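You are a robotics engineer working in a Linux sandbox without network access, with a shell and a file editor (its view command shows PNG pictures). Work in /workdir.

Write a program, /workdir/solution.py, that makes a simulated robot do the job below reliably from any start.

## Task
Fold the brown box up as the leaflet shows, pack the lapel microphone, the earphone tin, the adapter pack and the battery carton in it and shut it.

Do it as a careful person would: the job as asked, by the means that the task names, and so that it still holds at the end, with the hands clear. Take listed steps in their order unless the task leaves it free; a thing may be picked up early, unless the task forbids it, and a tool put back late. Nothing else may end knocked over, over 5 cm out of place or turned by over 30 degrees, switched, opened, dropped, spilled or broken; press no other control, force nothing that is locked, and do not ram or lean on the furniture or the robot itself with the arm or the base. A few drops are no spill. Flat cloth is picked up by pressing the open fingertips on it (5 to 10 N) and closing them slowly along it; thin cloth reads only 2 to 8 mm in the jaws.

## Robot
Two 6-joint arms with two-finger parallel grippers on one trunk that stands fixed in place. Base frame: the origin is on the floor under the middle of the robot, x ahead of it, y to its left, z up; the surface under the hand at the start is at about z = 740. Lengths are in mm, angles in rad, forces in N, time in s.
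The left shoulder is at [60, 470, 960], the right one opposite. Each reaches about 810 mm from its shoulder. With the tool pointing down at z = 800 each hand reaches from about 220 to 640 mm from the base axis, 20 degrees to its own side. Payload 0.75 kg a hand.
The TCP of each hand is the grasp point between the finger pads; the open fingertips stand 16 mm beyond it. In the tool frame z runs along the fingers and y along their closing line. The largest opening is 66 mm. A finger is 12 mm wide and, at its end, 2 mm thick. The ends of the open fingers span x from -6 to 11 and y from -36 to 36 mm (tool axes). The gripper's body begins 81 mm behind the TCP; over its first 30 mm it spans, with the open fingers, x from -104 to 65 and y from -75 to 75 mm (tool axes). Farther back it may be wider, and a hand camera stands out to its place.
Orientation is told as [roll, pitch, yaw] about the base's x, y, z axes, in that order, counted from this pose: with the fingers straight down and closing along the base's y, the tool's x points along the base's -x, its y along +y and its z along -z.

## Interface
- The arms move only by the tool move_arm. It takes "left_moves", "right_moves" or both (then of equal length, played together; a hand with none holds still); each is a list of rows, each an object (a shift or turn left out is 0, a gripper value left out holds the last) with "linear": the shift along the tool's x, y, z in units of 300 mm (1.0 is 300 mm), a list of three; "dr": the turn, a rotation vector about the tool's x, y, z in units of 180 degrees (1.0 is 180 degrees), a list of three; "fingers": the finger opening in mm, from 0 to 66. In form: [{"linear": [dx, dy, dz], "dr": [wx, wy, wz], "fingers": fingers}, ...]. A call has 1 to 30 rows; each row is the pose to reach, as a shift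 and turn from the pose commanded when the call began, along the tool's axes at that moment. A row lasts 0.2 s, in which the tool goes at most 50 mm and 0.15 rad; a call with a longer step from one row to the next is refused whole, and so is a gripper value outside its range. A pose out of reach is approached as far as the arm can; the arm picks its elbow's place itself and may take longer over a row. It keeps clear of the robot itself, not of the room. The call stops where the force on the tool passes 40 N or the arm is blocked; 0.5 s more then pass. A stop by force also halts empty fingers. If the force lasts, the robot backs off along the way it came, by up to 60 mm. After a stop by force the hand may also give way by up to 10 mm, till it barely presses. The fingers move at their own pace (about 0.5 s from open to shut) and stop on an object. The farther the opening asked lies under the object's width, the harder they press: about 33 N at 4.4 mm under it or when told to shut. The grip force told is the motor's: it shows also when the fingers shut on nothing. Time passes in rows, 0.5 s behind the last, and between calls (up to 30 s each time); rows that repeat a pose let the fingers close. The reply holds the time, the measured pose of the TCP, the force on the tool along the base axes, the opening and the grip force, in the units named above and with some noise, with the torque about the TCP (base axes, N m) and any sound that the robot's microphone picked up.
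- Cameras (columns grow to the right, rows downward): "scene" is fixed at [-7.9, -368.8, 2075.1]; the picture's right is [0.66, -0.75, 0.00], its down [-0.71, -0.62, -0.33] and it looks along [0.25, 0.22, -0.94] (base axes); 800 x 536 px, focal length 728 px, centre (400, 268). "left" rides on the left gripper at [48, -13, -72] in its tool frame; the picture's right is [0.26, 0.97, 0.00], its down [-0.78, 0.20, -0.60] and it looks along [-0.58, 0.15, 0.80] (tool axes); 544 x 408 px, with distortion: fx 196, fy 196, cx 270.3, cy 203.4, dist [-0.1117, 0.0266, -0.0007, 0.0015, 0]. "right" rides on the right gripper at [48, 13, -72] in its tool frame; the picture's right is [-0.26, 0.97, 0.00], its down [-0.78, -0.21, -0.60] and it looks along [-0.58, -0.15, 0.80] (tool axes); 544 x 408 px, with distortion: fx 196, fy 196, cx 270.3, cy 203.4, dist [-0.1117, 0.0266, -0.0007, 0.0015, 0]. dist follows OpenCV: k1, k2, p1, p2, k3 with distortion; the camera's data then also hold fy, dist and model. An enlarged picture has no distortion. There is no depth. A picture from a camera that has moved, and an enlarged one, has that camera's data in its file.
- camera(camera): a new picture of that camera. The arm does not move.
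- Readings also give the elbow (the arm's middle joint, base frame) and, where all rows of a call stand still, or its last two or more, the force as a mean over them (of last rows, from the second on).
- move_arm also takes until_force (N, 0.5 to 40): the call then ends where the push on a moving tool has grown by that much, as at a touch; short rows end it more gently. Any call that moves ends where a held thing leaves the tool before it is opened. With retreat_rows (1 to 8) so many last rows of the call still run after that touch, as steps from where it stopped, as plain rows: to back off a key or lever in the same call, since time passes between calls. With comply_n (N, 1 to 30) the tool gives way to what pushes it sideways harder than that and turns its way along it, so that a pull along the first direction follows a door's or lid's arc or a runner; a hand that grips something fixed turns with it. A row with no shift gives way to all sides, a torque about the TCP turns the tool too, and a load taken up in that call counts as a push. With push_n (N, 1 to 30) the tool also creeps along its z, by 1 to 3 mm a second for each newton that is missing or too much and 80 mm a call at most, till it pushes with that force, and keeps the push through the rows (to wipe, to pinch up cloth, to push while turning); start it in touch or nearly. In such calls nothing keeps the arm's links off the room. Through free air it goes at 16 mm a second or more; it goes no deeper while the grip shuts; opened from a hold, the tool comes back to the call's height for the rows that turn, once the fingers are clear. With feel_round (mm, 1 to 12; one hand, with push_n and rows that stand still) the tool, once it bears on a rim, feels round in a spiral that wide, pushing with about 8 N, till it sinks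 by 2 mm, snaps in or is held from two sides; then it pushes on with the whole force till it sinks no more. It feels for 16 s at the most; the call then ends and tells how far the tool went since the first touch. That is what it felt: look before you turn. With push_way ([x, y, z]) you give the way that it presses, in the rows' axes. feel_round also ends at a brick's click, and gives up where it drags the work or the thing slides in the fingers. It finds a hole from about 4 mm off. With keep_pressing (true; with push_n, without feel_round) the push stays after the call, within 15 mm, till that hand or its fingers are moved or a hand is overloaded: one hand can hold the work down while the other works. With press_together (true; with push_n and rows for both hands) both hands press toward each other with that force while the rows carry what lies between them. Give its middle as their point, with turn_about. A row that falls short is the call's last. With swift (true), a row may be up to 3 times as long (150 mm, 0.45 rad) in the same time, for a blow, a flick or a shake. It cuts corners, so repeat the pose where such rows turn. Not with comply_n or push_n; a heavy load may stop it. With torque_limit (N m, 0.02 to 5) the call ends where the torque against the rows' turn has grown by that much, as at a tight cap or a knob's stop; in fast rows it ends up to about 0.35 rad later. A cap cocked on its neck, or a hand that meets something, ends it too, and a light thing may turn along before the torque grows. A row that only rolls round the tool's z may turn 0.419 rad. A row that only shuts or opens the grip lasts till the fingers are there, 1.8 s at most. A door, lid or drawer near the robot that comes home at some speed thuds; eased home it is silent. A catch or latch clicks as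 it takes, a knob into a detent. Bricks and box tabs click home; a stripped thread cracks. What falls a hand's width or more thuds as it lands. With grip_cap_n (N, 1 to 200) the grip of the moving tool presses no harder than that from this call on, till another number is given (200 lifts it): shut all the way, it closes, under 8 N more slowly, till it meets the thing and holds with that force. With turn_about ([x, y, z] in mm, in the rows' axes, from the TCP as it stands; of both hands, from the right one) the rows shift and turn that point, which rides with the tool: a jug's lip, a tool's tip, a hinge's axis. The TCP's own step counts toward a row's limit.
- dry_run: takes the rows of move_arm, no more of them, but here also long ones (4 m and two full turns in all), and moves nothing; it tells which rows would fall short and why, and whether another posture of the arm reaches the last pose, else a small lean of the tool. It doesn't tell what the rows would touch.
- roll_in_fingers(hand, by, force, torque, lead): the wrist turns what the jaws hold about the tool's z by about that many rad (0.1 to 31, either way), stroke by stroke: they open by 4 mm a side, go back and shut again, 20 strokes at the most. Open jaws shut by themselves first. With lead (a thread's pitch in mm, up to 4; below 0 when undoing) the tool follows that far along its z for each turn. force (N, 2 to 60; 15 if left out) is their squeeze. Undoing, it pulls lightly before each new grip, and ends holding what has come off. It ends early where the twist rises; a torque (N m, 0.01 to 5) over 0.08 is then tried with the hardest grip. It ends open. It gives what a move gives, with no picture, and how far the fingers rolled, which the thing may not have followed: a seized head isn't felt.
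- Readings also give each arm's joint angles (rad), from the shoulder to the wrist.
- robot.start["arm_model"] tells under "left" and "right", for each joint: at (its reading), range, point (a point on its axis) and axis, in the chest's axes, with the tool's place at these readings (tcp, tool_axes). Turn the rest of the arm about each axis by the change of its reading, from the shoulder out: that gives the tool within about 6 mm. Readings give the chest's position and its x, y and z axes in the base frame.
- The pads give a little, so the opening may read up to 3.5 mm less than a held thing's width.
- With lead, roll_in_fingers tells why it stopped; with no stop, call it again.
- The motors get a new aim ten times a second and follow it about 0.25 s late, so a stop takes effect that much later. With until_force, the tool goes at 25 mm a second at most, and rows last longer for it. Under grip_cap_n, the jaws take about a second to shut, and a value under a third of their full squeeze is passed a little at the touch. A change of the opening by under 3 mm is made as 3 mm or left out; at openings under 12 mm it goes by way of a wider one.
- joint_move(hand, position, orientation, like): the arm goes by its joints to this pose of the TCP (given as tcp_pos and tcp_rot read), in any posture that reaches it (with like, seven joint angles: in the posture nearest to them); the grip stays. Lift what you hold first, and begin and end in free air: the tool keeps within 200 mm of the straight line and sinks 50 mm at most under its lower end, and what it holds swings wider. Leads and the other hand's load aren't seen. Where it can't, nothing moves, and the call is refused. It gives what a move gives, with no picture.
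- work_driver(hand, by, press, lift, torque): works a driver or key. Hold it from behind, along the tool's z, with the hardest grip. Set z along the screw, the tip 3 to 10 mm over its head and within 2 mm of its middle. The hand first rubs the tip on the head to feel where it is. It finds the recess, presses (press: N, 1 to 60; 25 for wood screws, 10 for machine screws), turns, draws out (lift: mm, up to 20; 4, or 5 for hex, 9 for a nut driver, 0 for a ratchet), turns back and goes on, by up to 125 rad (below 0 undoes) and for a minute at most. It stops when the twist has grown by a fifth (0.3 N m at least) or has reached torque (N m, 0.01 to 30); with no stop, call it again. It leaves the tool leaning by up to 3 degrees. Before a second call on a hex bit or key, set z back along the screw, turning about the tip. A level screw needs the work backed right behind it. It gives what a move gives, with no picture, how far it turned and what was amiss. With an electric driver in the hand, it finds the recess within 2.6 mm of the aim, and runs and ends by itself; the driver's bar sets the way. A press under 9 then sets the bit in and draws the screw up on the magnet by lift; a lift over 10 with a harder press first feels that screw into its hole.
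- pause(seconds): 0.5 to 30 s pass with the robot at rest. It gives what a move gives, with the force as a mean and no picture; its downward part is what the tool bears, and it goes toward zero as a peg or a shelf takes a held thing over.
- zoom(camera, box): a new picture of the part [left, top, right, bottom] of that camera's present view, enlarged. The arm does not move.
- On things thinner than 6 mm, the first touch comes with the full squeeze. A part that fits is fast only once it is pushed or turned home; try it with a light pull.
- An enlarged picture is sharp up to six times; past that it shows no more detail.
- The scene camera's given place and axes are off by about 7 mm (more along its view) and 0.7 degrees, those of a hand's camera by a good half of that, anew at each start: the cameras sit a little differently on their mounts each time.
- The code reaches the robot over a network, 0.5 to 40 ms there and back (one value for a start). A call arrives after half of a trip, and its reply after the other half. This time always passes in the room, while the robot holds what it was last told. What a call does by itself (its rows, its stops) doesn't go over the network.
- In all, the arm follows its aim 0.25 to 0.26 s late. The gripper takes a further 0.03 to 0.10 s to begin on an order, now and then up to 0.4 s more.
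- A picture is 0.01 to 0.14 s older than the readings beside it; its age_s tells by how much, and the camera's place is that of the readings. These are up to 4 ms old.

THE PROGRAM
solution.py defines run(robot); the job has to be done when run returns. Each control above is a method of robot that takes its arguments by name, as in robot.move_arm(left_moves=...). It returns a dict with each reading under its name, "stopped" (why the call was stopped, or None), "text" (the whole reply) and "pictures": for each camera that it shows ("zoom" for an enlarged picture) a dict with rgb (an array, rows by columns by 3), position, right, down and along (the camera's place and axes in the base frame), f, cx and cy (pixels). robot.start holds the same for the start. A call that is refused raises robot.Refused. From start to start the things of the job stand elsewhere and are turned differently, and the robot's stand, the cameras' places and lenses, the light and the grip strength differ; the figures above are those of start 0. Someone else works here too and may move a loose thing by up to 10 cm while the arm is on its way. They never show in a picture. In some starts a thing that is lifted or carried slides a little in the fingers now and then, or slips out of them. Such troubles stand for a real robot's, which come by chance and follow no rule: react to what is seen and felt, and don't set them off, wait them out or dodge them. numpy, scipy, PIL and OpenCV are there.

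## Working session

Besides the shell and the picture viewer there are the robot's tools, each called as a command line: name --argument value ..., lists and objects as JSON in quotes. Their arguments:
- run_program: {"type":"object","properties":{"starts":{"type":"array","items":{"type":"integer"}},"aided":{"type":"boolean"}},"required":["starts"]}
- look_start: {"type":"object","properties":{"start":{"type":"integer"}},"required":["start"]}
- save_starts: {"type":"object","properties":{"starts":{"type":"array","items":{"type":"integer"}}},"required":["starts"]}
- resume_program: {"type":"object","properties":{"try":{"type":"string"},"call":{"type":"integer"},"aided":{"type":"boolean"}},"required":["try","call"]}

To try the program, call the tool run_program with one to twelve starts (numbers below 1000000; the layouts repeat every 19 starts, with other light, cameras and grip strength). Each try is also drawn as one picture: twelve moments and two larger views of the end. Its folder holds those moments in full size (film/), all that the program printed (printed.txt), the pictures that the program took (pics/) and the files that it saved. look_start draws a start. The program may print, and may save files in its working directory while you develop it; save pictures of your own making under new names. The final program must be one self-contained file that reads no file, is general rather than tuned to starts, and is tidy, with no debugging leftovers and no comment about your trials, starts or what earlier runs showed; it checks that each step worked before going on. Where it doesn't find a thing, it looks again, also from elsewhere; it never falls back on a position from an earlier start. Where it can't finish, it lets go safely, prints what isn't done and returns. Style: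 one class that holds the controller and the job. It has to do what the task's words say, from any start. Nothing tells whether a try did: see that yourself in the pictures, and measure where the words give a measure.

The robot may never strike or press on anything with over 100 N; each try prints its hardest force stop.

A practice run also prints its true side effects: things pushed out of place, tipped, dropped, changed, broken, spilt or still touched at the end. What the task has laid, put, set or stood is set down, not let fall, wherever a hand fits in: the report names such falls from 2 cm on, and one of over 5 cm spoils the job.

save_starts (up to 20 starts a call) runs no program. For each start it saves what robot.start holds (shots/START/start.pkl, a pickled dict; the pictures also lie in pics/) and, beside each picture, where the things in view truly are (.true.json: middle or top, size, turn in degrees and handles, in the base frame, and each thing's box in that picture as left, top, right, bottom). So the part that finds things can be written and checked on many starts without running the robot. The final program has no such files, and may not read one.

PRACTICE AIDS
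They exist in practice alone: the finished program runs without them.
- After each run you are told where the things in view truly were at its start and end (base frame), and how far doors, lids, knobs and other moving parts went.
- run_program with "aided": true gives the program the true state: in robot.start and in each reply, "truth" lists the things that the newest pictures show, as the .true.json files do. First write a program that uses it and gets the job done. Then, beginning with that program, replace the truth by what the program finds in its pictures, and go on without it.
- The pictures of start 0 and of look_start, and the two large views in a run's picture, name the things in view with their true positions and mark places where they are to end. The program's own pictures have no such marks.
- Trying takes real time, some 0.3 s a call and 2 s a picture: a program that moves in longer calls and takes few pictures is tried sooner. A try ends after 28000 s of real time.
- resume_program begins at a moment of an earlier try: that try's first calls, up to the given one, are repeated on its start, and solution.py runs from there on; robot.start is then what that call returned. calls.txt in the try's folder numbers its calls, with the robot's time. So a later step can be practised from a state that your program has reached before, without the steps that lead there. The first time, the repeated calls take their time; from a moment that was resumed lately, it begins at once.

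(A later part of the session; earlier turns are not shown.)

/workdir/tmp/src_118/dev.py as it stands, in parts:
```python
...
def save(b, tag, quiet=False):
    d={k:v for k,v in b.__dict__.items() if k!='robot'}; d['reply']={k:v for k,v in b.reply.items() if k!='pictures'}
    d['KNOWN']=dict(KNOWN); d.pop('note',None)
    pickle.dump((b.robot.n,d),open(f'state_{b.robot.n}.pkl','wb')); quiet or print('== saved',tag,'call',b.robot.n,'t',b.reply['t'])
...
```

run_program --starts '[1026,1027,1028,1029,1030,1031,1032,1033,1034,1035,1036,1037]'

```text
start 1026: the program ran to its end; ended at 1887 s after 931 calls; force stops 0; side effects: none; picture: runs/118_start1026/film.png
truly, at the start (base frame, mm): brown box middle [398.0, -14.0, 741.0], turned 16.0 degrees; lapel microphone middle [486.0, -363.0, 754.0], turned -101.0 degrees; brown box inside top [397.0, -12.0, 743.0], turned 16.0 degrees; earphone tin middle [408.0, -343.0, 754.0], turned -104.0 degrees; adapter pack middle [335.0, -324.0, 754.0], turned -107.0 degrees; battery carton middle [270.0, -308.0, 753.0], turned -100.0 degrees; brown box left side middle [281.0, -47.0, 741.0], turned to 0.0 degrees (shut 90.0, open 0.0); brown box left back ear middle [250.0, 65.0, 741.0], turned to 0.0 degrees (shut 90.0, open 0.0); brown box left front ear middle [313.0, -160.0, 741.0], turned to -0.0 degrees (shut 90.0, open 0.0); brown box back wall middle [366.0, 98.0, 741.0], turned to -0.0 degrees (shut 90.0, open 0.0); goods tray middle [381.0, -336.0, 745.0], turned -104.0 degrees; brown box front wall middle [429.0, -126.0, 741.0], turned to -0.0 degrees (shut 90.0, open 0.0); brown box wall top middle [437.0, -153.0, 741.0], turned to -0.0 degrees (shut 90.0, open 0.0); brown box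 left lid wing middle [228.0, 178.0, 741.0], turned to 0.0 degrees (shut 90.0, open 0.0); brown box inner wall middle [444.0, -179.0, 741.0], turned to 0.0 degrees (shut 90.0, open 0.0); brown box right side middle [514.0, 19.0, 741.0], turned to 0.0 degrees (shut 90.0, open 0.0)
truly, at the end (base frame, mm): brown box middle [429.0, -57.0, 741.0], turned 1.0 degrees; lapel microphone middle [465.0, -88.0, 753.0], turned -89.0 degrees; brown box inside top [429.0, -55.0, 743.0], turned 1.0 degrees
truly, parts that move: brown box left side turns from 90 (shut) to 0 (open) degrees: 0 at the start, 0 to 157.4 on the way, 90.3 at the end; brown box left back ear turns from 90 (shut) to 0 (open) degrees: 0 at the start, -66.8 to 146.6 on the way, 89.5 at the end; brown box left front ear turns from 90 (shut) to 0 (open) degrees: -0 at the start, -66.8 to 143.9 on the way, 89.6 at the end; brown box back wall turns from 90 (shut) to 0 (open) degrees: -0 at the start, -0 to 90.5 on the way, 87.5 at the end; brown box front wall turns from 90 (shut) to 0 (open) degrees: -0 at the start, -0.3 to 91.2 on the way, 89.5 at the end; brown box wall top turns from 90 (shut) to 0 (open) degrees: -0 at the start, -0 to 98.1 on the way, 82.8 at the end; brown box left lid wing turns from 90 (shut) to 0 (open) degrees: 0 at the start, 0 to 150.4 on the way, 88.8 at the end; brown box inner wall turns from 90 (shut) to 0 (open) degrees: 0 at the start, -0.2 to 98.3 on the way, 96.3 at the end
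The box is folded, packed and shut.

start 1027: the program ran to its end; ended at 1310 s after 742 calls; force stops 0; side effects: none; picture: runs/118_start1027/film.png
truly, at the start (base frame, mm): brown box middle [440.0, 44.0, 741.0], turned -10.0 degrees; lapel microphone middle [540.0, -281.0, 754.0], turned -82.0 degrees; brown box inside top [440.0, 45.0, 743.0], turned -10.0 degrees; earphone tin middle [459.0, -288.0, 754.0], turned -85.0 degrees; adapter pack middle [384.0, -295.0, 754.0], turned -88.0 degrees; battery carton middle [318.0, -302.0, 753.0], turned -81.0 degrees; brown box left front ear middle [301.0, -52.0, 741.0], turned to -0.0 degrees (shut 90.0, open 0.0); brown box left side middle [321.0, 64.0, 741.0], turned to 0.0 degrees (shut 90.0, open 0.0); brown box front wall middle [420.0, -71.0, 741.0], turned to -0.0 degrees (shut 90.0, open 0.0); goods tray middle [432.0, -291.0, 745.0], turned -85.0 degrees; brown box wall top middle [416.0, -99.0, 741.0], turned to -0.0 degrees (shut 90.0, open 0.0); brown box inner wall middle [411.0, -126.0, 741.0], turned to 0.0 degrees (shut 90.0, open 0.0); brown box left back ear middle [340.0, 178.0, 741.0], turned to 0.0 degrees (shut 90.0, open 0.0); brown box back wall middle [460.0, 158.0, 741.0], turned to -0.0 degrees (shut 90.0, open 0.0); brown box right front ear middle [539.0, -93.0, 741.0], turned to -0.0 degrees (shut 90.0, open 0.0); brown box right side middle [559.0, 23.0, 741.0], turned to 0.0 degrees (shut 90.0, open 0.0)
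truly, at the end (base frame, mm): brown box middle [427.0, -54.0, 741.0], turned 2.0 degrees; brown box inside top [427.0, -53.0, 743.0], turned 2.0 degrees; goods tray middle [432.0, -291.0, 745.0], turned -85.0 degrees
truly, parts that move: brown box left front ear turns from 90 (shut) to 0 (open) degrees: -0 at the start, -62.3 to 143 on the way, 89.6 at the end; brown box left side turns from 90 (shut) to 0 (open) degrees: 0 at the start, 0 to 155.8 on the way, 89.1 at the end; brown box front wall turns from 90 (shut) to 0 (open) degrees: -0 at the start, -0.2 to 91.3 on the way, 89.5 at the end; brown box wall top turns from 90 (shut) to 0 (open) degrees: -0 at the start, -0 to 98 on the way, 82.5 at the end; brown box inner wall turns from 90 (shut) to 0 (open) degrees: 0 at the start, -0.4 to 109.4 on the way, 96.6 at the end; brown box left back ear turns from 90 (shut) to 0 (open) degrees: 0 at the start, -62.3 to 146.7 on the way, 89.5 at the end; brown box back wall turns from 90 (shut) to 0 (open) degrees: -0 at the start, -0.2 to 90.5 on the way, 87.5 at the end; brown box right front ear turns from 90 (shut) to 0 (open) degrees: -0 at the start, -27.9 to 141.6 on the way, 89.6 at the end
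The box is folded, packed and shut.

start 1028: the program ran to its end; ended at 1411 s after 818 calls; force stops 0; side effects: none; picture: runs/118_start1028/film.png
truly, at the start (base frame, mm): brown box middle [436.0, 49.0, 741.0], turned 1.0 degrees; lapel microphone middle [528.0, -280.0, 754.0], turned -84.0 degrees; brown box inside top [436.0, 51.0, 743.0], turned 1.0 degrees; earphone tin middle [447.0, -283.0, 754.0], turned -87.0 degrees; adapter pack middle [372.0, -287.0, 754.0], turned -90.0 degrees; battery carton middle [305.0, -290.0, 753.0], turned -83.0 degrees; goods tray middle [420.0, -285.0, 745.0], turned -87.0 degrees; brown box left side middle [314.0, 47.0, 741.0], turned to 0.0 degrees (shut 90.0, open 0.0); brown box inner wall middle [439.0, -122.0, 741.0], turned to 0.0 degrees (shut 90.0, open 0.0); brown box left front ear middle [317.0, -71.0, 741.0], turned to -0.0 degrees (shut 90.0, open 0.0); brown box wall top middle [439.0, -95.0, 741.0], turned to -0.0 degrees (shut 90.0, open 0.0); brown box left back ear middle [312.0, 163.0, 741.0], turned to 0.0 degrees (shut 90.0, open 0.0); brown box front wall middle [438.0, -67.0, 741.0], turned to -0.0 degrees (shut 90.0, open 0.0); brown box back wall middle [433.0, 166.0, 741.0], turned to -0.0 degrees (shut 90.0, open 0.0); brown box right front ear middle [559.0, -66.0, 741.0], turned to -0.0 degrees (shut 90.0, open 0.0); brown box right side middle [557.0, 52.0, 741.0], turned to 0.0 degrees (shut 90.0, open 0.0)
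truly, at the end (base frame, mm): brown box middle [430.0, -58.0, 741.0], turned 1.0 degrees; brown box inside top [430.0, -56.0, 743.0], turned 1.0 degrees; goods tray middle [420.0, -284.0, 745.0], turned -87.0 degrees
truly, parts that move: brown box left side turns from 90 (shut) to 0 (open) degrees: 0 at the start, 0 to 158.8 on the way, 89.7 at the end; brown box inner wall turns from 90 (shut) to 0 (open) degrees: 0 at the start, -0.3 to 109.1 on the way, 98.5 at the end; brown box left front ear turns from 90 (shut) to 0 (open) degrees: -0 at the start, -71.6 to 145.5 on the way, 89.6 at the end; brown box wall top turns from 90 (shut) to 0 (open) degrees: -0 at the start, -0 to 97.7 on the way, 80.5 at the end; brown box left back ear turns from 90 (shut) to 0 (open) degrees: 0 at the start, -71.6 to 145.2 on the way, 89.4 at the end; brown box front wall turns from 90 (shut) to 0 (open) degrees: -0 at the start, -0.3 to 90.6 on the way, 89.5 at the end; brown box back wall turns from 90 (shut) to 0 (open) degrees: -0 at the start, -0.2 to 90.5 on the way, 87.5 at the end; brown box right front ear turns from 90 (shut) to 0 (open) degrees: -0 at the start, -67.8 to 145.9 on the way, 89.6 at the end
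Backing off: stopped in row 5 (right hand): the held thing left the tool; the commanded pose is now the measured one
Backing off: the battery carton has been moved
The box is folded, packed and shut.

start 1029: the program ran to its end; ended at 1311 s after 743 calls; force stops 0; side effects: none; picture: runs/118_start1029/film.png
truly, at the start (base frame, mm): brown box middle [486.0, 36.0, 741.0], turned -11.0 degrees; lapel microphone middle [630.0, -289.0, 754.0], turned -85.0 degrees; brown box inside top [487.0, 38.0, 743.0], turned -11.0 degrees; earphone tin middle [549.0, -292.0, 754.0], turned -88.0 degrees; adapter pack middle [474.0, -295.0, 754.0], turned -91.0 degrees; battery carton middle [407.0, -298.0, 753.0], turned -84.0 degrees; goods tray middle [522.0, -293.0, 745.0], turned -88.0 degrees; brown box inner wall middle [454.0, -133.0, 741.0], turned to 0.0 degrees (shut 90.0, open 0.0); brown box wall top middle [459.0, -106.0, 741.0], turned to -0.0 degrees (shut 90.0, open 0.0); brown box left side middle [368.0, 59.0, 741.0], turned to 0.0 degrees (shut 90.0, open 0.0); brown box left front ear middle [345.0, -56.0, 741.0], turned to -0.0 degrees (shut 90.0, open 0.0); brown box front wall middle [464.0, -78.0, 741.0], turned to -0.0 degrees (shut 90.0, open 0.0); brown box left back ear middle [390.0, 173.0, 741.0], turned to 0.0 degrees (shut 90.0, open 0.0); brown box right front ear middle [583.0, -103.0, 741.0], turned to -0.0 degrees (shut 90.0, open 0.0); brown box back wall middle [509.0, 150.0, 741.0], turned to -0.0 degrees (shut 90.0, open 0.0); brown box left lid wing middle [421.0, 283.0, 741.0], turned to 0.0 degrees (shut 90.0, open 0.0)
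truly, at the end (base frame, mm): brown box middle [426.0, -55.0, 741.0], turned 1.0 degrees; goods tray middle [522.0, -293.0, 745.0], turned -88.0 degrees
truly, parts that move: brown box inner wall turns from 90 (shut) to 0 (open) degrees: 0 at the start, -0.2 to 109 on the way, 98.4 at the end; brown box wall top turns from 90 (shut) to 0 (open) degrees: -0 at the start, -0 to 98.4 on the way, 80.6 at the end; brown box left side turns from 90 (shut) to 0 (open) degrees: 0 at the start, 0 to 153.5 on the way, 89.2 at the end; brown box left front ear turns from 90 (shut) to 0 (open) degrees: -0 at the start, -54.2 to 143.3 on the way, 89.6 at the end; brown box front wall turns from 90 (shut) to 0 (open) degrees: -0 at the start, -0.2 to 91.1 on the way, 89.5 at the end; brown box left back ear turns from 90 (shut) to 0 (open) degrees: 0 at the start, -54.1 to 145.8 on the way, 89.4 at the end; brown box right front ear turns from 90 (shut) to 0 (open) degrees: -0 at the start, -30.3 to 145.1 on the way, 89.6 at the end; brown box back wall turns from 90 (shut) to 0 (open) degrees: -0 at the start, -0.2 to 90.5 on the way, 87.5 at the end
The box is folded, packed and shut.

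start 1030: the program ran to its end; ended at 1289 s after 724 calls; force stops 0; side effects: none; picture: runs/118_start1030/film.png
truly, at the start (base frame, mm): brown box middle [445.0, 37.0, 741.0], turned -2.0 degrees; lapel microphone middle [551.0, -291.0, 754.0], turned -91.0 degrees; brown box inside top [445.0, 38.0, 743.0], turned -2.0 degrees; earphone tin middle [470.0, -286.0, 754.0], turned -94.0 degrees; adapter pack middle [396.0, -281.0, 754.0], turned -97.0 degrees; battery carton middle [329.0, -276.0, 753.0], turned -90.0 degrees; goods tray middle [444.0, -284.0, 745.0], turned -94.0 degrees; brown box left side middle [324.0, 40.0, 741.0], turned to 0.0 degrees (shut 90.0, open 0.0); brown box left back ear middle [328.0, 156.0, 741.0], turned to 0.0 degrees (shut 90.0, open 0.0); brown box left front ear middle [321.0, -77.0, 741.0], turned to -0.0 degrees (shut 90.0, open 0.0); brown box inner wall middle [440.0, -135.0, 741.0], turned to 0.0 degrees (shut 90.0, open 0.0); brown box back wall middle [449.0, 153.0, 741.0], turned to -0.0 degrees (shut 90.0, open 0.0); brown box front wall middle [442.0, -80.0, 741.0], turned to -0.0 degrees (shut 90.0, open 0.0); brown box wall top middle [441.0, -107.0, 741.0], turned to -0.0 degrees (shut 90.0, open 0.0); brown box left lid wing middle [341.0, 271.0, 741.0], turned to 0.0 degrees (shut 90.0, open 0.0); brown box right side middle [566.0, 33.0, 741.0], turned to 0.0 degrees (shut 90.0, open 0.0)
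truly, at the end (base frame, mm): brown box middle [430.0, -44.0, 741.0], turned 0.0 degrees; brown box inside top [430.0, -42.0, 743.0], turned 0.0 degrees; goods tray middle [444.0, -284.0, 745.0], turned -94.0 degrees
truly, parts that move: brown box left side turns from 90 (shut) to 0 (open) degrees: 0 at the start, 0 to 159.1 on the way, 91 at the end; brown box left back ear turns from 90 (shut) to 0 (open) degrees: 0 at the start, -73 to 147.1 on the way, 89.5 at the end; brown box left front ear turns from 90 (shut) to 0 (open) degrees: -0 at the start, -73 to 143.4 on the way, 89.6 at the end; brown box inner wall turns from 90 (shut) to 0 (open) degrees: 0 at the start, -0.1 to 102.4 on the way, 95.6 at the end; brown box back wall turns from 90 (shut) to 0 (open) degrees: -0 at the start, -0 to 90.5 on the way, 87.5 at the end; brown box front wall turns from 90 (shut) to 0 (open) degrees: -0 at the start, -0.3 to 90.7 on the way, 89.5 at the end; brown box wall top turns from 90 (shut) to 0 (open) degrees: -0 at the start, -0 to 97.8 on the way, 83.5 at the end; brown box left lid wing turns from 90 (shut) to 0 (open) degrees: 0 at the start, 0 to 152 on the way, 90.4 at the end
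Backing off: stopped in row 7 (right hand): the held thing left the tool; the commanded pose is now the measured one
The box is folded, packed and shut.

start 1031: the program ran to its end; ended at 1313 s after 747 calls; force stops 0; side effects: none; picture: runs/118_start1031/film.png
truly, at the start (base frame, mm): brown box middle [454.0, 42.0, 741.0], turned 6.0 degrees; lapel microphone middle [523.0, -265.0, 754.0], turned -86.0 degrees; brown box inside top [453.0, 43.0, 743.0], turned 6.0 degrees; earphone tin middle [442.0, -267.0, 754.0], turned -89.0 degrees; adapter pack middle [367.0, -269.0, 754.0], turned -92.0 degrees; battery carton middle [300.0, -270.0, 753.0], turned -85.0 degrees; brown box left side middle [333.0, 29.0, 741.0], turned to 0.0 degrees (shut 90.0, open 0.0); brown box left back ear middle [321.0, 144.0, 741.0], turned to 0.0 degrees (shut 90.0, open 0.0); brown box left front ear middle [346.0, -88.0, 741.0], turned to -0.0 degrees (shut 90.0, open 0.0); brown box back wall middle [441.0, 157.0, 741.0], turned to -0.0 degrees (shut 90.0, open 0.0); brown box front wall middle [466.0, -74.0, 741.0], turned to -0.0 degrees (shut 90.0, open 0.0); brown box wall top middle [469.0, -102.0, 741.0], turned to -0.0 degrees (shut 90.0, open 0.0); brown box inner wall middle [472.0, -129.0, 741.0], turned to 0.0 degrees (shut 90.0, open 0.0); brown box left lid wing middle [318.0, 259.0, 741.0], turned to 0.0 degrees (shut 90.0, open 0.0); brown box right side middle [574.0, 55.0, 741.0], turned to 0.0 degrees (shut 90.0, open 0.0); brown box lid middle [429.0, 268.0, 741.0], turned to 0.0 degrees (shut 90.0, open 0.0)
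truly, at the end (base frame, mm): brown box middle [425.0, -48.0, 741.0], turned 0.0 degrees; lapel microphone middle [458.0, -75.0, 753.0], turned -89.0 degrees; brown box inside top [425.0, -46.0, 743.0], turned 0.0 degrees; goods tray middle [415.0, -268.0, 745.0], turned -89.0 degrees
truly, parts that move: brown box left side turns from 90 (shut) to 0 (open) degrees: 0 at the start, 0 to 152.6 on the way, 89.4 at the end; brown box left back ear turns from 90 (shut) to 0 (open) degrees: 0 at the start, -51.3 to 147.9 on the way, 89.4 at the end; brown box left front ear turns from 90 (shut) to 0 (open) degrees: -0 at the start, -51.4 to 145.8 on the way, 89.6 at the end; brown box back wall turns from 90 (shut) to 0 (open) degrees: -0 at the start, -0.1 to 90.5 on the way, 87.5 at the end; brown box front wall turns from 90 (shut) to 0 (open) degrees: -0 at the start, -0.2 to 90.9 on the way, 89.5 at the end; brown box wall top turns from 90 (shut) to 0 (open) degrees: -0 at the start, -0.2 to 97.4 on the way, 81.3 at the end; brown box inner wall turns from 90 (shut) to 0 (open) degrees: 0 at the start, -0.1 to 110 on the way, 97.8 at the end; brown box left lid wing turns from 90 (shut) to 0 (open) degrees: 0 at the start, 0 to 150.6 on the way, 89.4 at the end
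The box is folded, packed and shut.

start 1032: the program ran to its end; ended at 1295 s after 727 calls; force stops 0; side effects: none; picture: runs/118_start1032/film.png
truly, at the start (base frame, mm): brown box middle [469.0, -11.0, 741.0], turned -10.0 degrees; lapel microphone middle [556.0, -283.0, 754.0], turned -93.0 degrees; brown box inside top [469.0, -9.0, 743.0], turned -10.0 degrees; earphone tin middle [476.0, -273.0, 754.0], turned -96.0 degrees; adapter pack middle [401.0, -265.0, 754.0], turned -99.0 degrees; battery carton middle [335.0, -257.0, 753.0], turned -92.0 degrees; brown box left side middle [349.0, 11.0, 741.0], turned to 0.0 degrees (shut 90.0, open 0.0); brown box left back ear middle [370.0, 124.0, 741.0], turned to 0.0 degrees (shut 90.0, open 0.0); brown box left front ear middle [329.0, -105.0, 741.0], turned to -0.0 degrees (shut 90.0, open 0.0); brown box back wall middle [489.0, 104.0, 741.0], turned to -0.0 degrees (shut 90.0, open 0.0); brown box front wall middle [448.0, -125.0, 741.0], turned to -0.0 degrees (shut 90.0, open 0.0); goods tray middle [449.0, -270.0, 745.0], turned -96.0 degrees; brown box wall top middle [443.0, -153.0, 741.0], turned to -0.0 degrees (shut 90.0, open 0.0); brown box inner wall middle [438.0, -180.0, 741.0], turned to 0.0 degrees (shut 90.0, open 0.0); brown box left lid wing middle [400.0, 236.0, 741.0], turned to 0.0 degrees (shut 90.0, open 0.0); brown box right side middle [588.0, -32.0, 741.0], turned to 0.0 degrees (shut 90.0, open 0.0)
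truly, at the end (base frame, mm): brown box middle [432.0, -50.0, 741.0], turned 0.0 degrees; lapel microphone middle [467.0, -76.0, 753.0], turned -90.0 degrees; brown box inside top [432.0, -48.0, 743.0], turned 0.0 degrees; goods tray middle [449.0, -270.0, 745.0], turned -96.0 degrees
truly, parts that move: brown box left side turns from 90 (shut) to 0 (open) degrees: 0 at the start, 0 to 155 on the way, 89.1 at the end; brown box left back ear turns from 90 (shut) to 0 (open) degrees: 0 at the start, -60 to 150.1 on the way, 89.5 at the end; brown box left front ear turns from 90 (shut) to 0 (open) degrees: -0 at the start, -60 to 143.1 on the way, 89.6 at the end; brown box back wall turns from 90 (shut) to 0 (open) degrees: -0 at the start, -0.8 to 90.5 on the way, 87.5 at the end; brown box front wall turns from 90 (shut) to 0 (open) degrees: -0 at the start, -0.2 to 90.6 on the way, 89.5 at the end; brown box wall top turns from 90 (shut) to 0 (open) degrees: -0 at the start, -0 to 98.1 on the way, 80.5 at the end; brown box inner wall turns from 90 (shut) to 0 (open) degrees: 0 at the start, -0.3 to 109.3 on the way, 98.6 at the end; brown box left lid wing turns from 90 (shut) to 0 (open) degrees: 0 at the start, 0 to 149.7 on the way, 88.9 at the end
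The box is folded, packed and shut.

start 1033: the program ran to its end; ended at 1335 s after 751 calls; force stops 0; side effects: none; picture: runs/118_start1033/film.png
truly, at the start (base frame, mm): brown box middle [424.0, 43.0, 741.0], turned 14.0 degrees; lapel microphone middle [542.0, -299.0, 754.0], turned -96.0 degrees; brown box inside top [423.0, 45.0, 743.0], turned 14.0 degrees; earphone tin middle [462.0, -286.0, 754.0], turned -99.0 degrees; adapter pack middle [388.0, -274.0, 754.0], turned -102.0 degrees; battery carton middle [322.0, -263.0, 753.0], turned -95.0 degrees; brown box left side middle [306.0, 15.0, 741.0], turned to 0.0 degrees (shut 90.0, open 0.0); brown box left front ear middle [334.0, -99.0, 741.0], turned to -0.0 degrees (shut 90.0, open 0.0); brown box front wall middle [451.0, -70.0, 741.0], turned to -0.0 degrees (shut 90.0, open 0.0); brown box left back ear middle [279.0, 127.0, 741.0], turned to 0.0 degrees (shut 90.0, open 0.0); brown box back wall middle [396.0, 156.0, 741.0], turned to -0.0 degrees (shut 90.0, open 0.0); brown box wall top middle [458.0, -97.0, 741.0], turned to -0.0 degrees (shut 90.0, open 0.0); brown box inner wall middle [464.0, -123.0, 741.0], turned to 0.0 degrees (shut 90.0, open 0.0); brown box right side middle [541.0, 72.0, 741.0], turned to 0.0 degrees (shut 90.0, open 0.0); brown box right front ear middle [569.0, -42.0, 741.0], turned to -0.0 degrees (shut 90.0, open 0.0); brown box right back ear middle [514.0, 185.0, 741.0], turned to 0.0 degrees (shut 90.0, open 0.0)
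truly, at the end (base frame, mm): brown box middle [439.0, -54.0, 741.0], turned -2.0 degrees; lapel microphone middle [471.0, -81.0, 753.0], turned -93.0 degrees; brown box inside top [439.0, -52.0, 743.0], turned -2.0 degrees; goods tray middle [435.0, -282.0, 745.0], turned -99.0 degrees
truly, parts that move: brown box left side turns from 90 (shut) to 0 (open) degrees: 0 at the start, 0 to 158 on the way, 89.3 at the end; brown box left front ear turns from 90 (shut) to 0 (open) degrees: -0 at the start, -69.1 to 142.1 on the way, 89.6 at the end; brown box front wall turns from 90 (shut) to 0 (open) degrees: -0 at the start, -0.3 to 90.7 on the way, 89.5 at the end; brown box left back ear turns from 90 (shut) to 0 (open) degrees: 0 at the start, -69.1 to 147.6 on the way, 89.4 at the end; brown box back wall turns from 90 (shut) to 0 (open) degrees: -0 at the start, -0.2 to 90.5 on the way, 87.5 at the end; brown box wall top turns from 90 (shut) to 0 (open) degrees: -0 at the start, -1.2 to 97.5 on the way, 81.4 at the end; brown box inner wall turns from 90 (shut) to 0 (open) degrees: 0 at the start, -0.2 to 109.6 on the way, 97.6 at the end; brown box right side turns from 90 (shut) to 0 (open) degrees: 0 at the start, 0 to 153 on the way, 90 at the end
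The box is folded, packed and shut.

start 1034: the program ran to its end; ended at 1942 s after 967 calls; force stops 0; side effects: none; picture: runs/118_start1034/film.png
truly, at the start (base frame, mm): brown box middle [461.0, 8.0, 741.0], turned -3.0 degrees; lapel microphone middle [584.0, -334.0, 754.0], turned -99.0 degrees; brown box inside top [461.0, 10.0, 743.0], turned -3.0 degrees; earphone tin middle [505.0, -317.0, 754.0], turned -102.0 degrees; adapter pack middle [431.0, -301.0, 754.0], turned -105.0 degrees; battery carton middle [366.0, -287.0, 753.0], turned -98.0 degrees; brown box left side middle [340.0, 15.0, 741.0], turned to 0.0 degrees (shut 90.0, open 0.0); brown box left front ear middle [334.0, -103.0, 741.0], turned to -0.0 degrees (shut 90.0, open 0.0); brown box left back ear middle [346.0, 130.0, 741.0], turned to 0.0 degrees (shut 90.0, open 0.0); goods tray middle [478.0, -311.0, 745.0], turned -102.0 degrees; brown box front wall middle [455.0, -108.0, 741.0], turned to -0.0 degrees (shut 90.0, open 0.0); brown box wall top middle [453.0, -136.0, 741.0], turned to -0.0 degrees (shut 90.0, open 0.0); brown box back wall middle [467.0, 125.0, 741.0], turned to -0.0 degrees (shut 90.0, open 0.0); brown box inner wall middle [452.0, -163.0, 741.0], turned to 0.0 degrees (shut 90.0, open 0.0); brown box right side middle [582.0, 2.0, 741.0], turned to 0.0 degrees (shut 90.0, open 0.0); brown box left lid wing middle [362.0, 244.0, 741.0], turned to 0.0 degrees (shut 90.0, open 0.0)
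truly, at the end (base frame, mm): brown box middle [428.0, -47.0, 741.0], turned 1.0 degrees; brown box inside top [428.0, -45.0, 743.0], turned 1.0 degrees
truly, parts that move: brown box left side turns from 90 (shut) to 0 (open) degrees: 0 at the start, 0 to 158.1 on the way, 89.5 at the end; brown box left front ear turns from 90 (shut) to 0 (open) degrees: -0 at the start, -69.5 to 143.8 on the way, 89.6 at the end; brown box left back ear turns from 90 (shut) to 0 (open) degrees: 0 at the start, -69.5 to 147.6 on the way, 89.4 at the end; brown box front wall turns from 90 (shut) to 0 (open) degrees: -0 at the start, -0.2 to 90.6 on the way, 89.5 at the end; brown box wall top turns from 90 (shut) to 0 (open) degrees: -0 at the start, -0 to 98 on the way, 80.1 at the end; brown box back wall turns from 90 (shut) to 0 (open) degrees: -0 at the start, -0.7 to 90.5 on the way, 87.5 at the end; brown box inner wall turns from 90 (shut) to 0 (open) degrees: 0 at the start, -0.4 to 109 on the way, 99 at the end; brown box right side turns from 90 (shut) to 0 (open) degrees: 0 at the start, 0 to 155.6 on the way, 89.8 at the end
The box is folded, packed and shut.

start 1035: the program ran to its end; ended at 1259 s after 709 calls; force stops 0; side effects: none; picture: runs/118_start1035/film.png
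truly, at the start (base frame, mm): brown box middle [476.0, 38.0, 741.0], turned 6.0 degrees; lapel microphone middle [539.0, -254.0, 754.0], turned -83.0 degrees; brown box inside top [476.0, 40.0, 743.0], turned 6.0 degrees; earphone tin middle [458.0, -260.0, 754.0], turned -86.0 degrees; adapter pack middle [383.0, -266.0, 754.0], turned -89.0 degrees; battery carton middle [317.0, -271.0, 753.0], turned -82.0 degrees; brown box left side middle [355.0, 25.0, 741.0], turned to 0.0 degrees (shut 90.0, open 0.0); brown box left back ear middle [343.0, 140.0, 741.0], turned to 0.0 degrees (shut 90.0, open 0.0); brown box left front ear middle [368.0, -92.0, 741.0], turned to -0.0 degrees (shut 90.0, open 0.0); brown box back wall middle [463.0, 154.0, 741.0], turned to -0.0 degrees (shut 90.0, open 0.0); brown box front wall middle [488.0, -77.0, 741.0], turned to -0.0 degrees (shut 90.0, open 0.0); brown box wall top middle [491.0, -105.0, 741.0], turned to -0.0 degrees (shut 90.0, open 0.0); goods tray middle [431.0, -263.0, 745.0], turned -86.0 degrees; brown box inner wall middle [494.0, -132.0, 741.0], turned to 0.0 degrees (shut 90.0, open 0.0); brown box left lid wing middle [341.0, 255.0, 741.0], turned to 0.0 degrees (shut 90.0, open 0.0); brown box right side middle [596.0, 51.0, 741.0], turned to 0.0 degrees (shut 90.0, open 0.0)
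truly, at the end (base frame, mm): brown box middle [431.0, -45.0, 741.0], turned 1.0 degrees; lapel microphone middle [464.0, -74.0, 753.0], turned -90.0 degrees; brown box inside top [431.0, -43.0, 743.0], turned 1.0 degrees; goods tray middle [431.0, -263.0, 745.0], turned -86.0 degrees
truly, parts that move: brown box left side turns from 90 (shut) to 0 (open) degrees: 0 at the start, 0 to 158.2 on the way, 89.1 at the end; brown box left back ear turns from 90 (shut) to 0 (open) degrees: 0 at the start, -69.4 to 147.5 on the way, 89.4 at the end; brown box left front ear turns from 90 (shut) to 0 (open) degrees: -0 at the start, -69.4 to 146.1 on the way, 89.6 at the end; brown box back wall turns from 90 (shut) to 0 (open) degrees: -0 at the start, -0 to 90.5 on the way, 87.5 at the end; brown box front wall turns from 90 (shut) to 0 (open) degrees: -0 at the start, -0.2 to 90.7 on the way, 89.5 at the end; brown box wall top turns from 90 (shut) to 0 (open) degrees: -0 at the start, -0 to 97.6 on the way, 83 at the end; brown box inner wall turns from 90 (shut) to 0 (open) degrees: 0 at the start, -0.2 to 109.2 on the way, 96.1 at the end; brown box left lid wing turns from 90 (shut) to 0 (open) degrees: 0 at the start, 0 to 151.3 on the way, 89.9 at the end
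The box is folded, packed and shut.

start 1036: the program ran to its end; ended at 1306 s after 727 calls; force stops 1, the hardest at 40 N; side effects: none; picture: runs/118_start1036/film.png
truly, at the start (base frame, mm): brown box middle [467.0, 3.0, 741.0], turned 6.0 degrees; lapel microphone middle [480.0, -278.0, 754.0], turned -89.0 degrees; brown box inside top [467.0, 4.0, 743.0], turned 6.0 degrees; earphone tin middle [400.0, -275.0, 754.0], turned -92.0 degrees; adapter pack middle [325.0, -271.0, 754.0], turned -95.0 degrees; battery carton middle [258.0, -268.0, 753.0], turned -88.0 degrees; brown box left side middle [346.0, -10.0, 741.0], turned to 0.0 degrees (shut 90.0, open 0.0); brown box left back ear middle [335.0, 106.0, 741.0], turned to 0.0 degrees (shut 90.0, open 0.0); brown box left front ear middle [358.0, -126.0, 741.0], turned to -0.0 degrees (shut 90.0, open 0.0); brown box back wall middle [455.0, 118.0, 741.0], turned to -0.0 degrees (shut 90.0, open 0.0); goods tray middle [373.0, -273.0, 745.0], turned -92.0 degrees; brown box front wall middle [479.0, -113.0, 741.0], turned to -0.0 degrees (shut 90.0, open 0.0); brown box left lid wing middle [333.0, 221.0, 741.0], turned to 0.0 degrees (shut 90.0, open 0.0); brown box wall top middle [481.0, -141.0, 741.0], turned to -0.0 degrees (shut 90.0, open 0.0); brown box inner wall middle [484.0, -168.0, 741.0], turned to 0.0 degrees (shut 90.0, open 0.0); brown box lid middle [444.0, 229.0, 741.0], turned to 0.0 degrees (shut 90.0, open 0.0)
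truly, at the end (base frame, mm): brown box middle [429.0, -56.0, 741.0], turned 0.0 degrees; brown box inside top [429.0, -55.0, 743.0], turned 0.0 degrees; goods tray middle [373.0, -273.0, 745.0], turned -92.0 degrees
truly, parts that move: brown box left side turns from 90 (shut) to 0 (open) degrees: 0 at the start, 0 to 158.7 on the way, 89.8 at the end; brown box left back ear turns from 90 (shut) to 0 (open) degrees: 0 at the start, -71.5 to 148.4 on the way, 89.4 at the end; brown box left front ear turns from 90 (shut) to 0 (open) degrees: -0 at the start, -71.6 to 148 on the way, 89.6 at the end; brown box back wall turns from 90 (shut) to 0 (open) degrees: -0 at the start, -0.1 to 90.5 on the way, 87.5 at the end; brown box front wall turns from 90 (shut) to 0 (open) degrees: -0 at the start, -0.3 to 90.8 on the way, 89.5 at the end; brown box left lid wing turns from 90 (shut) to 0 (open) degrees: 0 at the start, 0 to 151 on the way, 89.7 at the end; brown box wall top turns from 90 (shut) to 0 (open) degrees: -0 at the start, -0 to 98.2 on the way, 81.5 at the end; brown box inner wall turns from 90 (shut) to 0 (open) degrees: 0 at the start, -0.1 to 110.2 on the way, 97.6 at the end
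Backing off: stopped in row 2 (left hand): the force on the tool passed its limit at 40 N (the readings are from after the stop); the commanded pose is now the measured one
The box is folded, packed and shut.

start 1037: the program ran to its end; ended at 1302 s after 736 calls; force stops 0; side effects: none; picture: runs/118_start1037/film.png
truly, at the start (base frame, mm): brown box middle [405.0, 19.0, 741.0], turned -3.0 degrees; lapel microphone middle [550.0, -258.0, 754.0], turned -76.0 degrees; brown box inside top [405.0, 21.0, 743.0], turned -3.0 degrees; earphone tin middle [471.0, -274.0, 754.0], turned -79.0 degrees; adapter pack middle [398.0, -289.0, 754.0], turned -82.0 degrees; battery carton middle [332.0, -302.0, 753.0], turned -75.0 degrees; goods tray middle [445.0, -279.0, 745.0], turned -79.0 degrees; brown box left side middle [284.0, 26.0, 741.0], turned to 0.0 degrees (shut 90.0, open 0.0); brown box inner wall middle [396.0, -152.0, 741.0], turned to 0.0 degrees (shut 90.0, open 0.0); brown box left front ear middle [278.0, -92.0, 741.0], turned to -0.0 degrees (shut 90.0, open 0.0); brown box left back ear middle [290.0, 141.0, 741.0], turned to 0.0 degrees (shut 90.0, open 0.0); brown box wall top middle [397.0, -125.0, 741.0], turned to -0.0 degrees (shut 90.0, open 0.0); brown box front wall middle [399.0, -97.0, 741.0], turned to -0.0 degrees (shut 90.0, open 0.0); brown box back wall middle [411.0, 135.0, 741.0], turned to -0.0 degrees (shut 90.0, open 0.0); brown box right front ear middle [519.0, -105.0, 741.0], turned to -0.0 degrees (shut 90.0, open 0.0); brown box left lid wing middle [306.0, 255.0, 741.0], turned to 0.0 degrees (shut 90.0, open 0.0)
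truly, at the end (base frame, mm): brown box middle [427.0, -54.0, 741.0], turned 1.0 degrees; lapel microphone middle [460.0, -81.0, 753.0], turned -89.0 degrees; brown box inside top [427.0, -53.0, 743.0], turned 1.0 degrees; goods tray middle [445.0, -279.0, 745.0], turned -79.0 degrees
truly, parts that move: brown box left side turns from 90 (shut) to 0 (open) degrees: 0 at the start, 0 to 158.9 on the way, 89.2 at the end; brown box inner wall turns from 90 (shut) to 0 (open) degrees: 0 at the start, -0.4 to 99.8 on the way, 97.1 at the end; brown box left front ear turns from 90 (shut) to 0 (open) degrees: -0 at the start, -72.4 to 150.3 on the way, 89.6 at the end; brown box left back ear turns from 90 (shut) to 0 (open) degrees: 0 at the start, -72.3 to 145.5 on the way, 89.4 at the end; brown box wall top turns from 90 (shut) to 0 (open) degrees: -0 at the start, -0.8 to 97.9 on the way, 82 at the end; brown box front wall turns from 90 (shut) to 0 (open) degrees: -0 at the start, -0.3 to 90.6 on the way, 89.5 at the end; brown box back wall turns from 90 (shut) to 0 (open) degrees: -0 at the start, -0.1 to 90.5 on the way, 87.5 at the end; brown box right front ear turns from 90 (shut) to 0 (open) degrees: -0 at the start, -55.4 to 144 on the way, 89.6 at the end
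The box is folded, packed and shut.
```

View /workdir/runs/118_start1026/film.png

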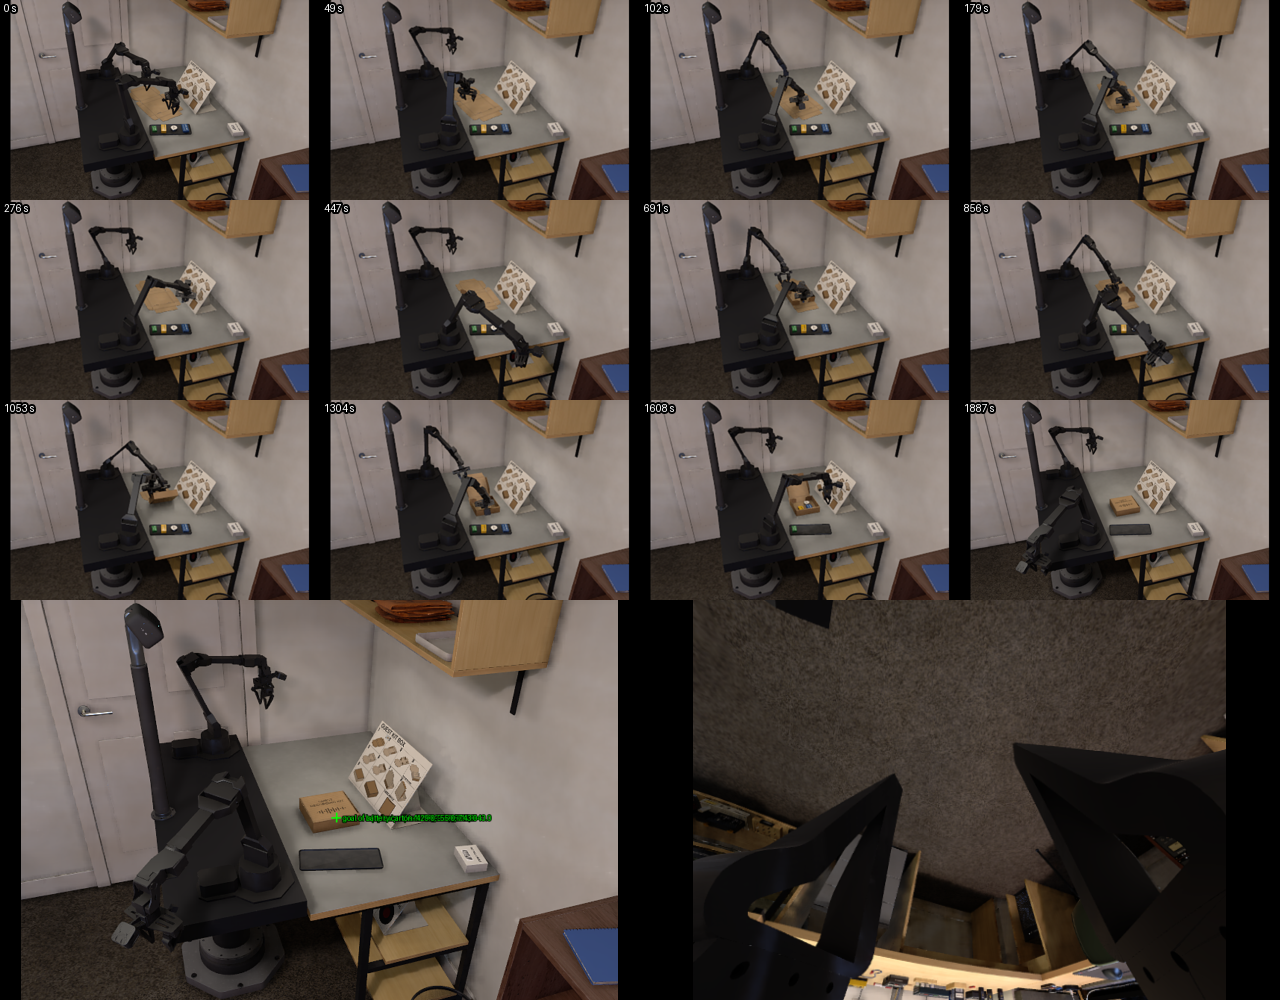

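View /workdir/runs/118_start1034/film.png

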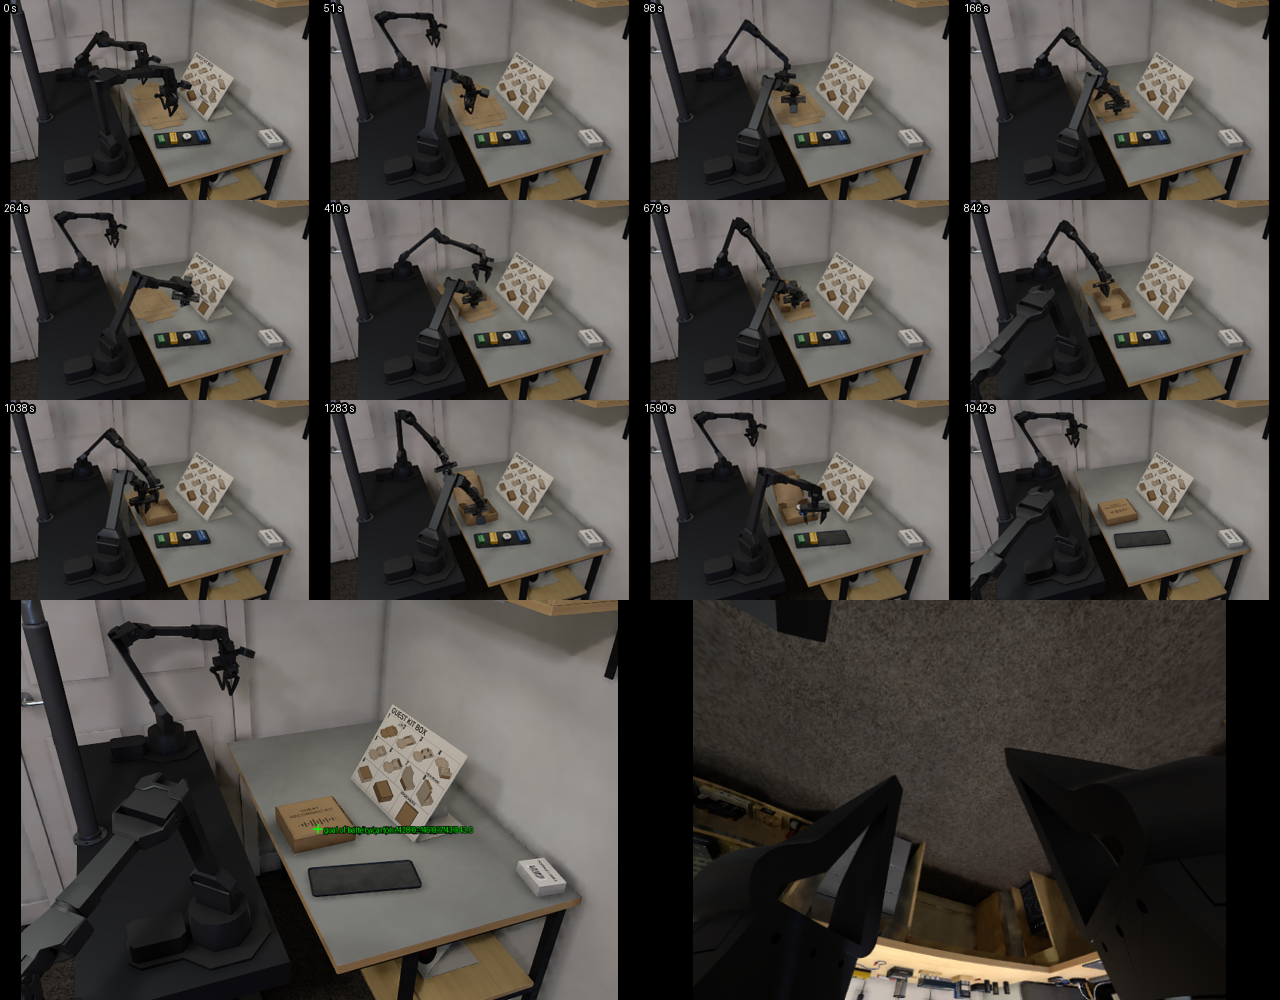

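```bash
cd /workdir && cat sheet.py; ls runs/118_start1026 runs/118_start1026/film; for s in 1026 1034 1027; do ls runs/118_start$s/pics | grep png | wc -l; done; ls runs/118_start1026/pics | grep png | tr '\n' ' '
```

```text
import sys
from PIL import Image, ImageDraw
# sheet.py out cols width files...
out,cols,w=sys.argv[1],int(sys.argv[2]),int(sys.argv[3]); fs=sys.argv[4:]
ims=[Image.open(f).convert('RGB') for f in fs]; ims=[i.resize((w,int(i.height*w/i.width)),Image.LANCZOS) for i in ims]
h=max(i.height for i in ims); W=Image.new('RGB',(cols*w,h*((len(ims)+cols-1)//cols)))
for j,(i,f) in enumerate(zip(ims,fs)):
    ImageDraw.Draw(i).text((3,3),f.split('/')[-1][:-4],fill=(255,255,0)); W.paste(i,((j%cols)*w,(j//cols)*h))
W.save(out)
runs/118_start1026:
calls.txt
film
film.png
pics
printed.txt
solution.py

runs/118_start1026/film:
00_0s.png
01_49s.png
02_102s.png
03_179s.png
04_276s.png
05_447s.png
06_691s.png
07_856s.png
08_1053s.png
09_1304s.png
10_1608s.png
11_1887s.png
138
144
120
000_left.png 000_right.png 000_scene.png 004_scene.png 005_zoom.png 007_left.png 010_left.png 014_left.png 016_left.png 019_left.png 021_left.png 030_right.png 032_right.png 036_right.png 038_right.png 041_right.png 043_right.png 049_zoom.png 050_scene.png 051_zoom.png 056_zoom.png 061_zoom.png 094_zoom.png 099_zoom.png 103_zoom.png 131_zoom.png 136_zoom.png 140_zoom.png 167_zoom.png 172_zoom.png 176_zoom.png 200_zoom.png 204_zoom.png 209_zoom.png 225_zoom.png 229_zoom.png 233_zoom.png 265_zoom.png 270_zoom.png 274_zoom.png 306_zoom.png 308_zoom.png 312_zoom.png 324_zoom.png 338_zoom.png 340_zoom.png 345_zoom.png 354_zoom.png 368_zoom.png 372_zoom.png 377_zoom.png 385_zoom.png 399_zoom.png 403_zoom.png 407_zoom.png 416_zoom.png 430_zoom.png 432_zoom.png 436_zoom.png 463_zoom.png 465_zoom.png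 469_zoom.png 506_zoom.png 508_zoom.png 512_zoom.png 549_zoom.png 553_zoom.png 570_zoom.png 572_zoom.png 576_zoom.png 580_zoom.png 600_zoom.png 604_zoom.png 608_zoom.png 622_zoom.png 626_zoom.png 630_zoom.png 648_zoom.png 652_zoom.png 656_zoom.png 675_zoom.png 679_zoom.png 683_zoom.png 702_zoom.png 706_zoom.png 710_zoom.png 729_zoom.png 733_zoom.png 737_zoom.png 755_zoom.png 756_zoom.png 760_right.png 767_right.png 771_zoom.png 781_zoom.png 782_zoom.png 786_right.png 788_right.png 791_right.png 796_zoom.png 799_right.png 805_right.png 810_zoom.png 820_zoom.png 821_zoom.png 822_zoom.png 826_right.png 833_right.png 838_zoom.png 847_zoom.png 848_zoom.png 853_right.png 855_right.png 858_right.png 863_zoom.png 867_right.png 872_right.png 877_zoom.png 887_zoom.png 888_zoom.png 892_right.png 894_right.png 898_right.png 903_zoom.png 907_right.png 909_right.png 912_right.png 917_zoom.png 918_zoom.png 922_right.png 924_right.png 927_right.png 932_zoom.png 936_right.png 939_right.png 942_right.png 949_zoom.png 996_zoom.png 
```

```bash
cd /workdir && python3 - <<'E'
import glob
from PIL import Image, ImageDraw
for part,starts in (('a',range(1026,1032)),('b',range(1032,1038))):
    W=Image.new('RGB',(4*480,3*322))
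    for j,s in enumerate(starts):
        z=sorted(glob.glob(f'runs/118_start{s}/pics/*_zoom.png'),key=lambda f:int(f.split('/')[-1].split('_')[0]))
        for k,f in enumerate(z[-2:]):
            im=Image.open(f).convert('RGB').resize((480,322),Image.LANCZOS); ImageDraw.Draw(im).text((4,4),f'{s} '+f.split('/')[-1],fill=(255,255,0))
            W.paste(im,((2*(j%2)+k)*480,(j//2)*322))
    W.save(f'tmp/end118_{part}.png')
E
```

```text
(no output)
```

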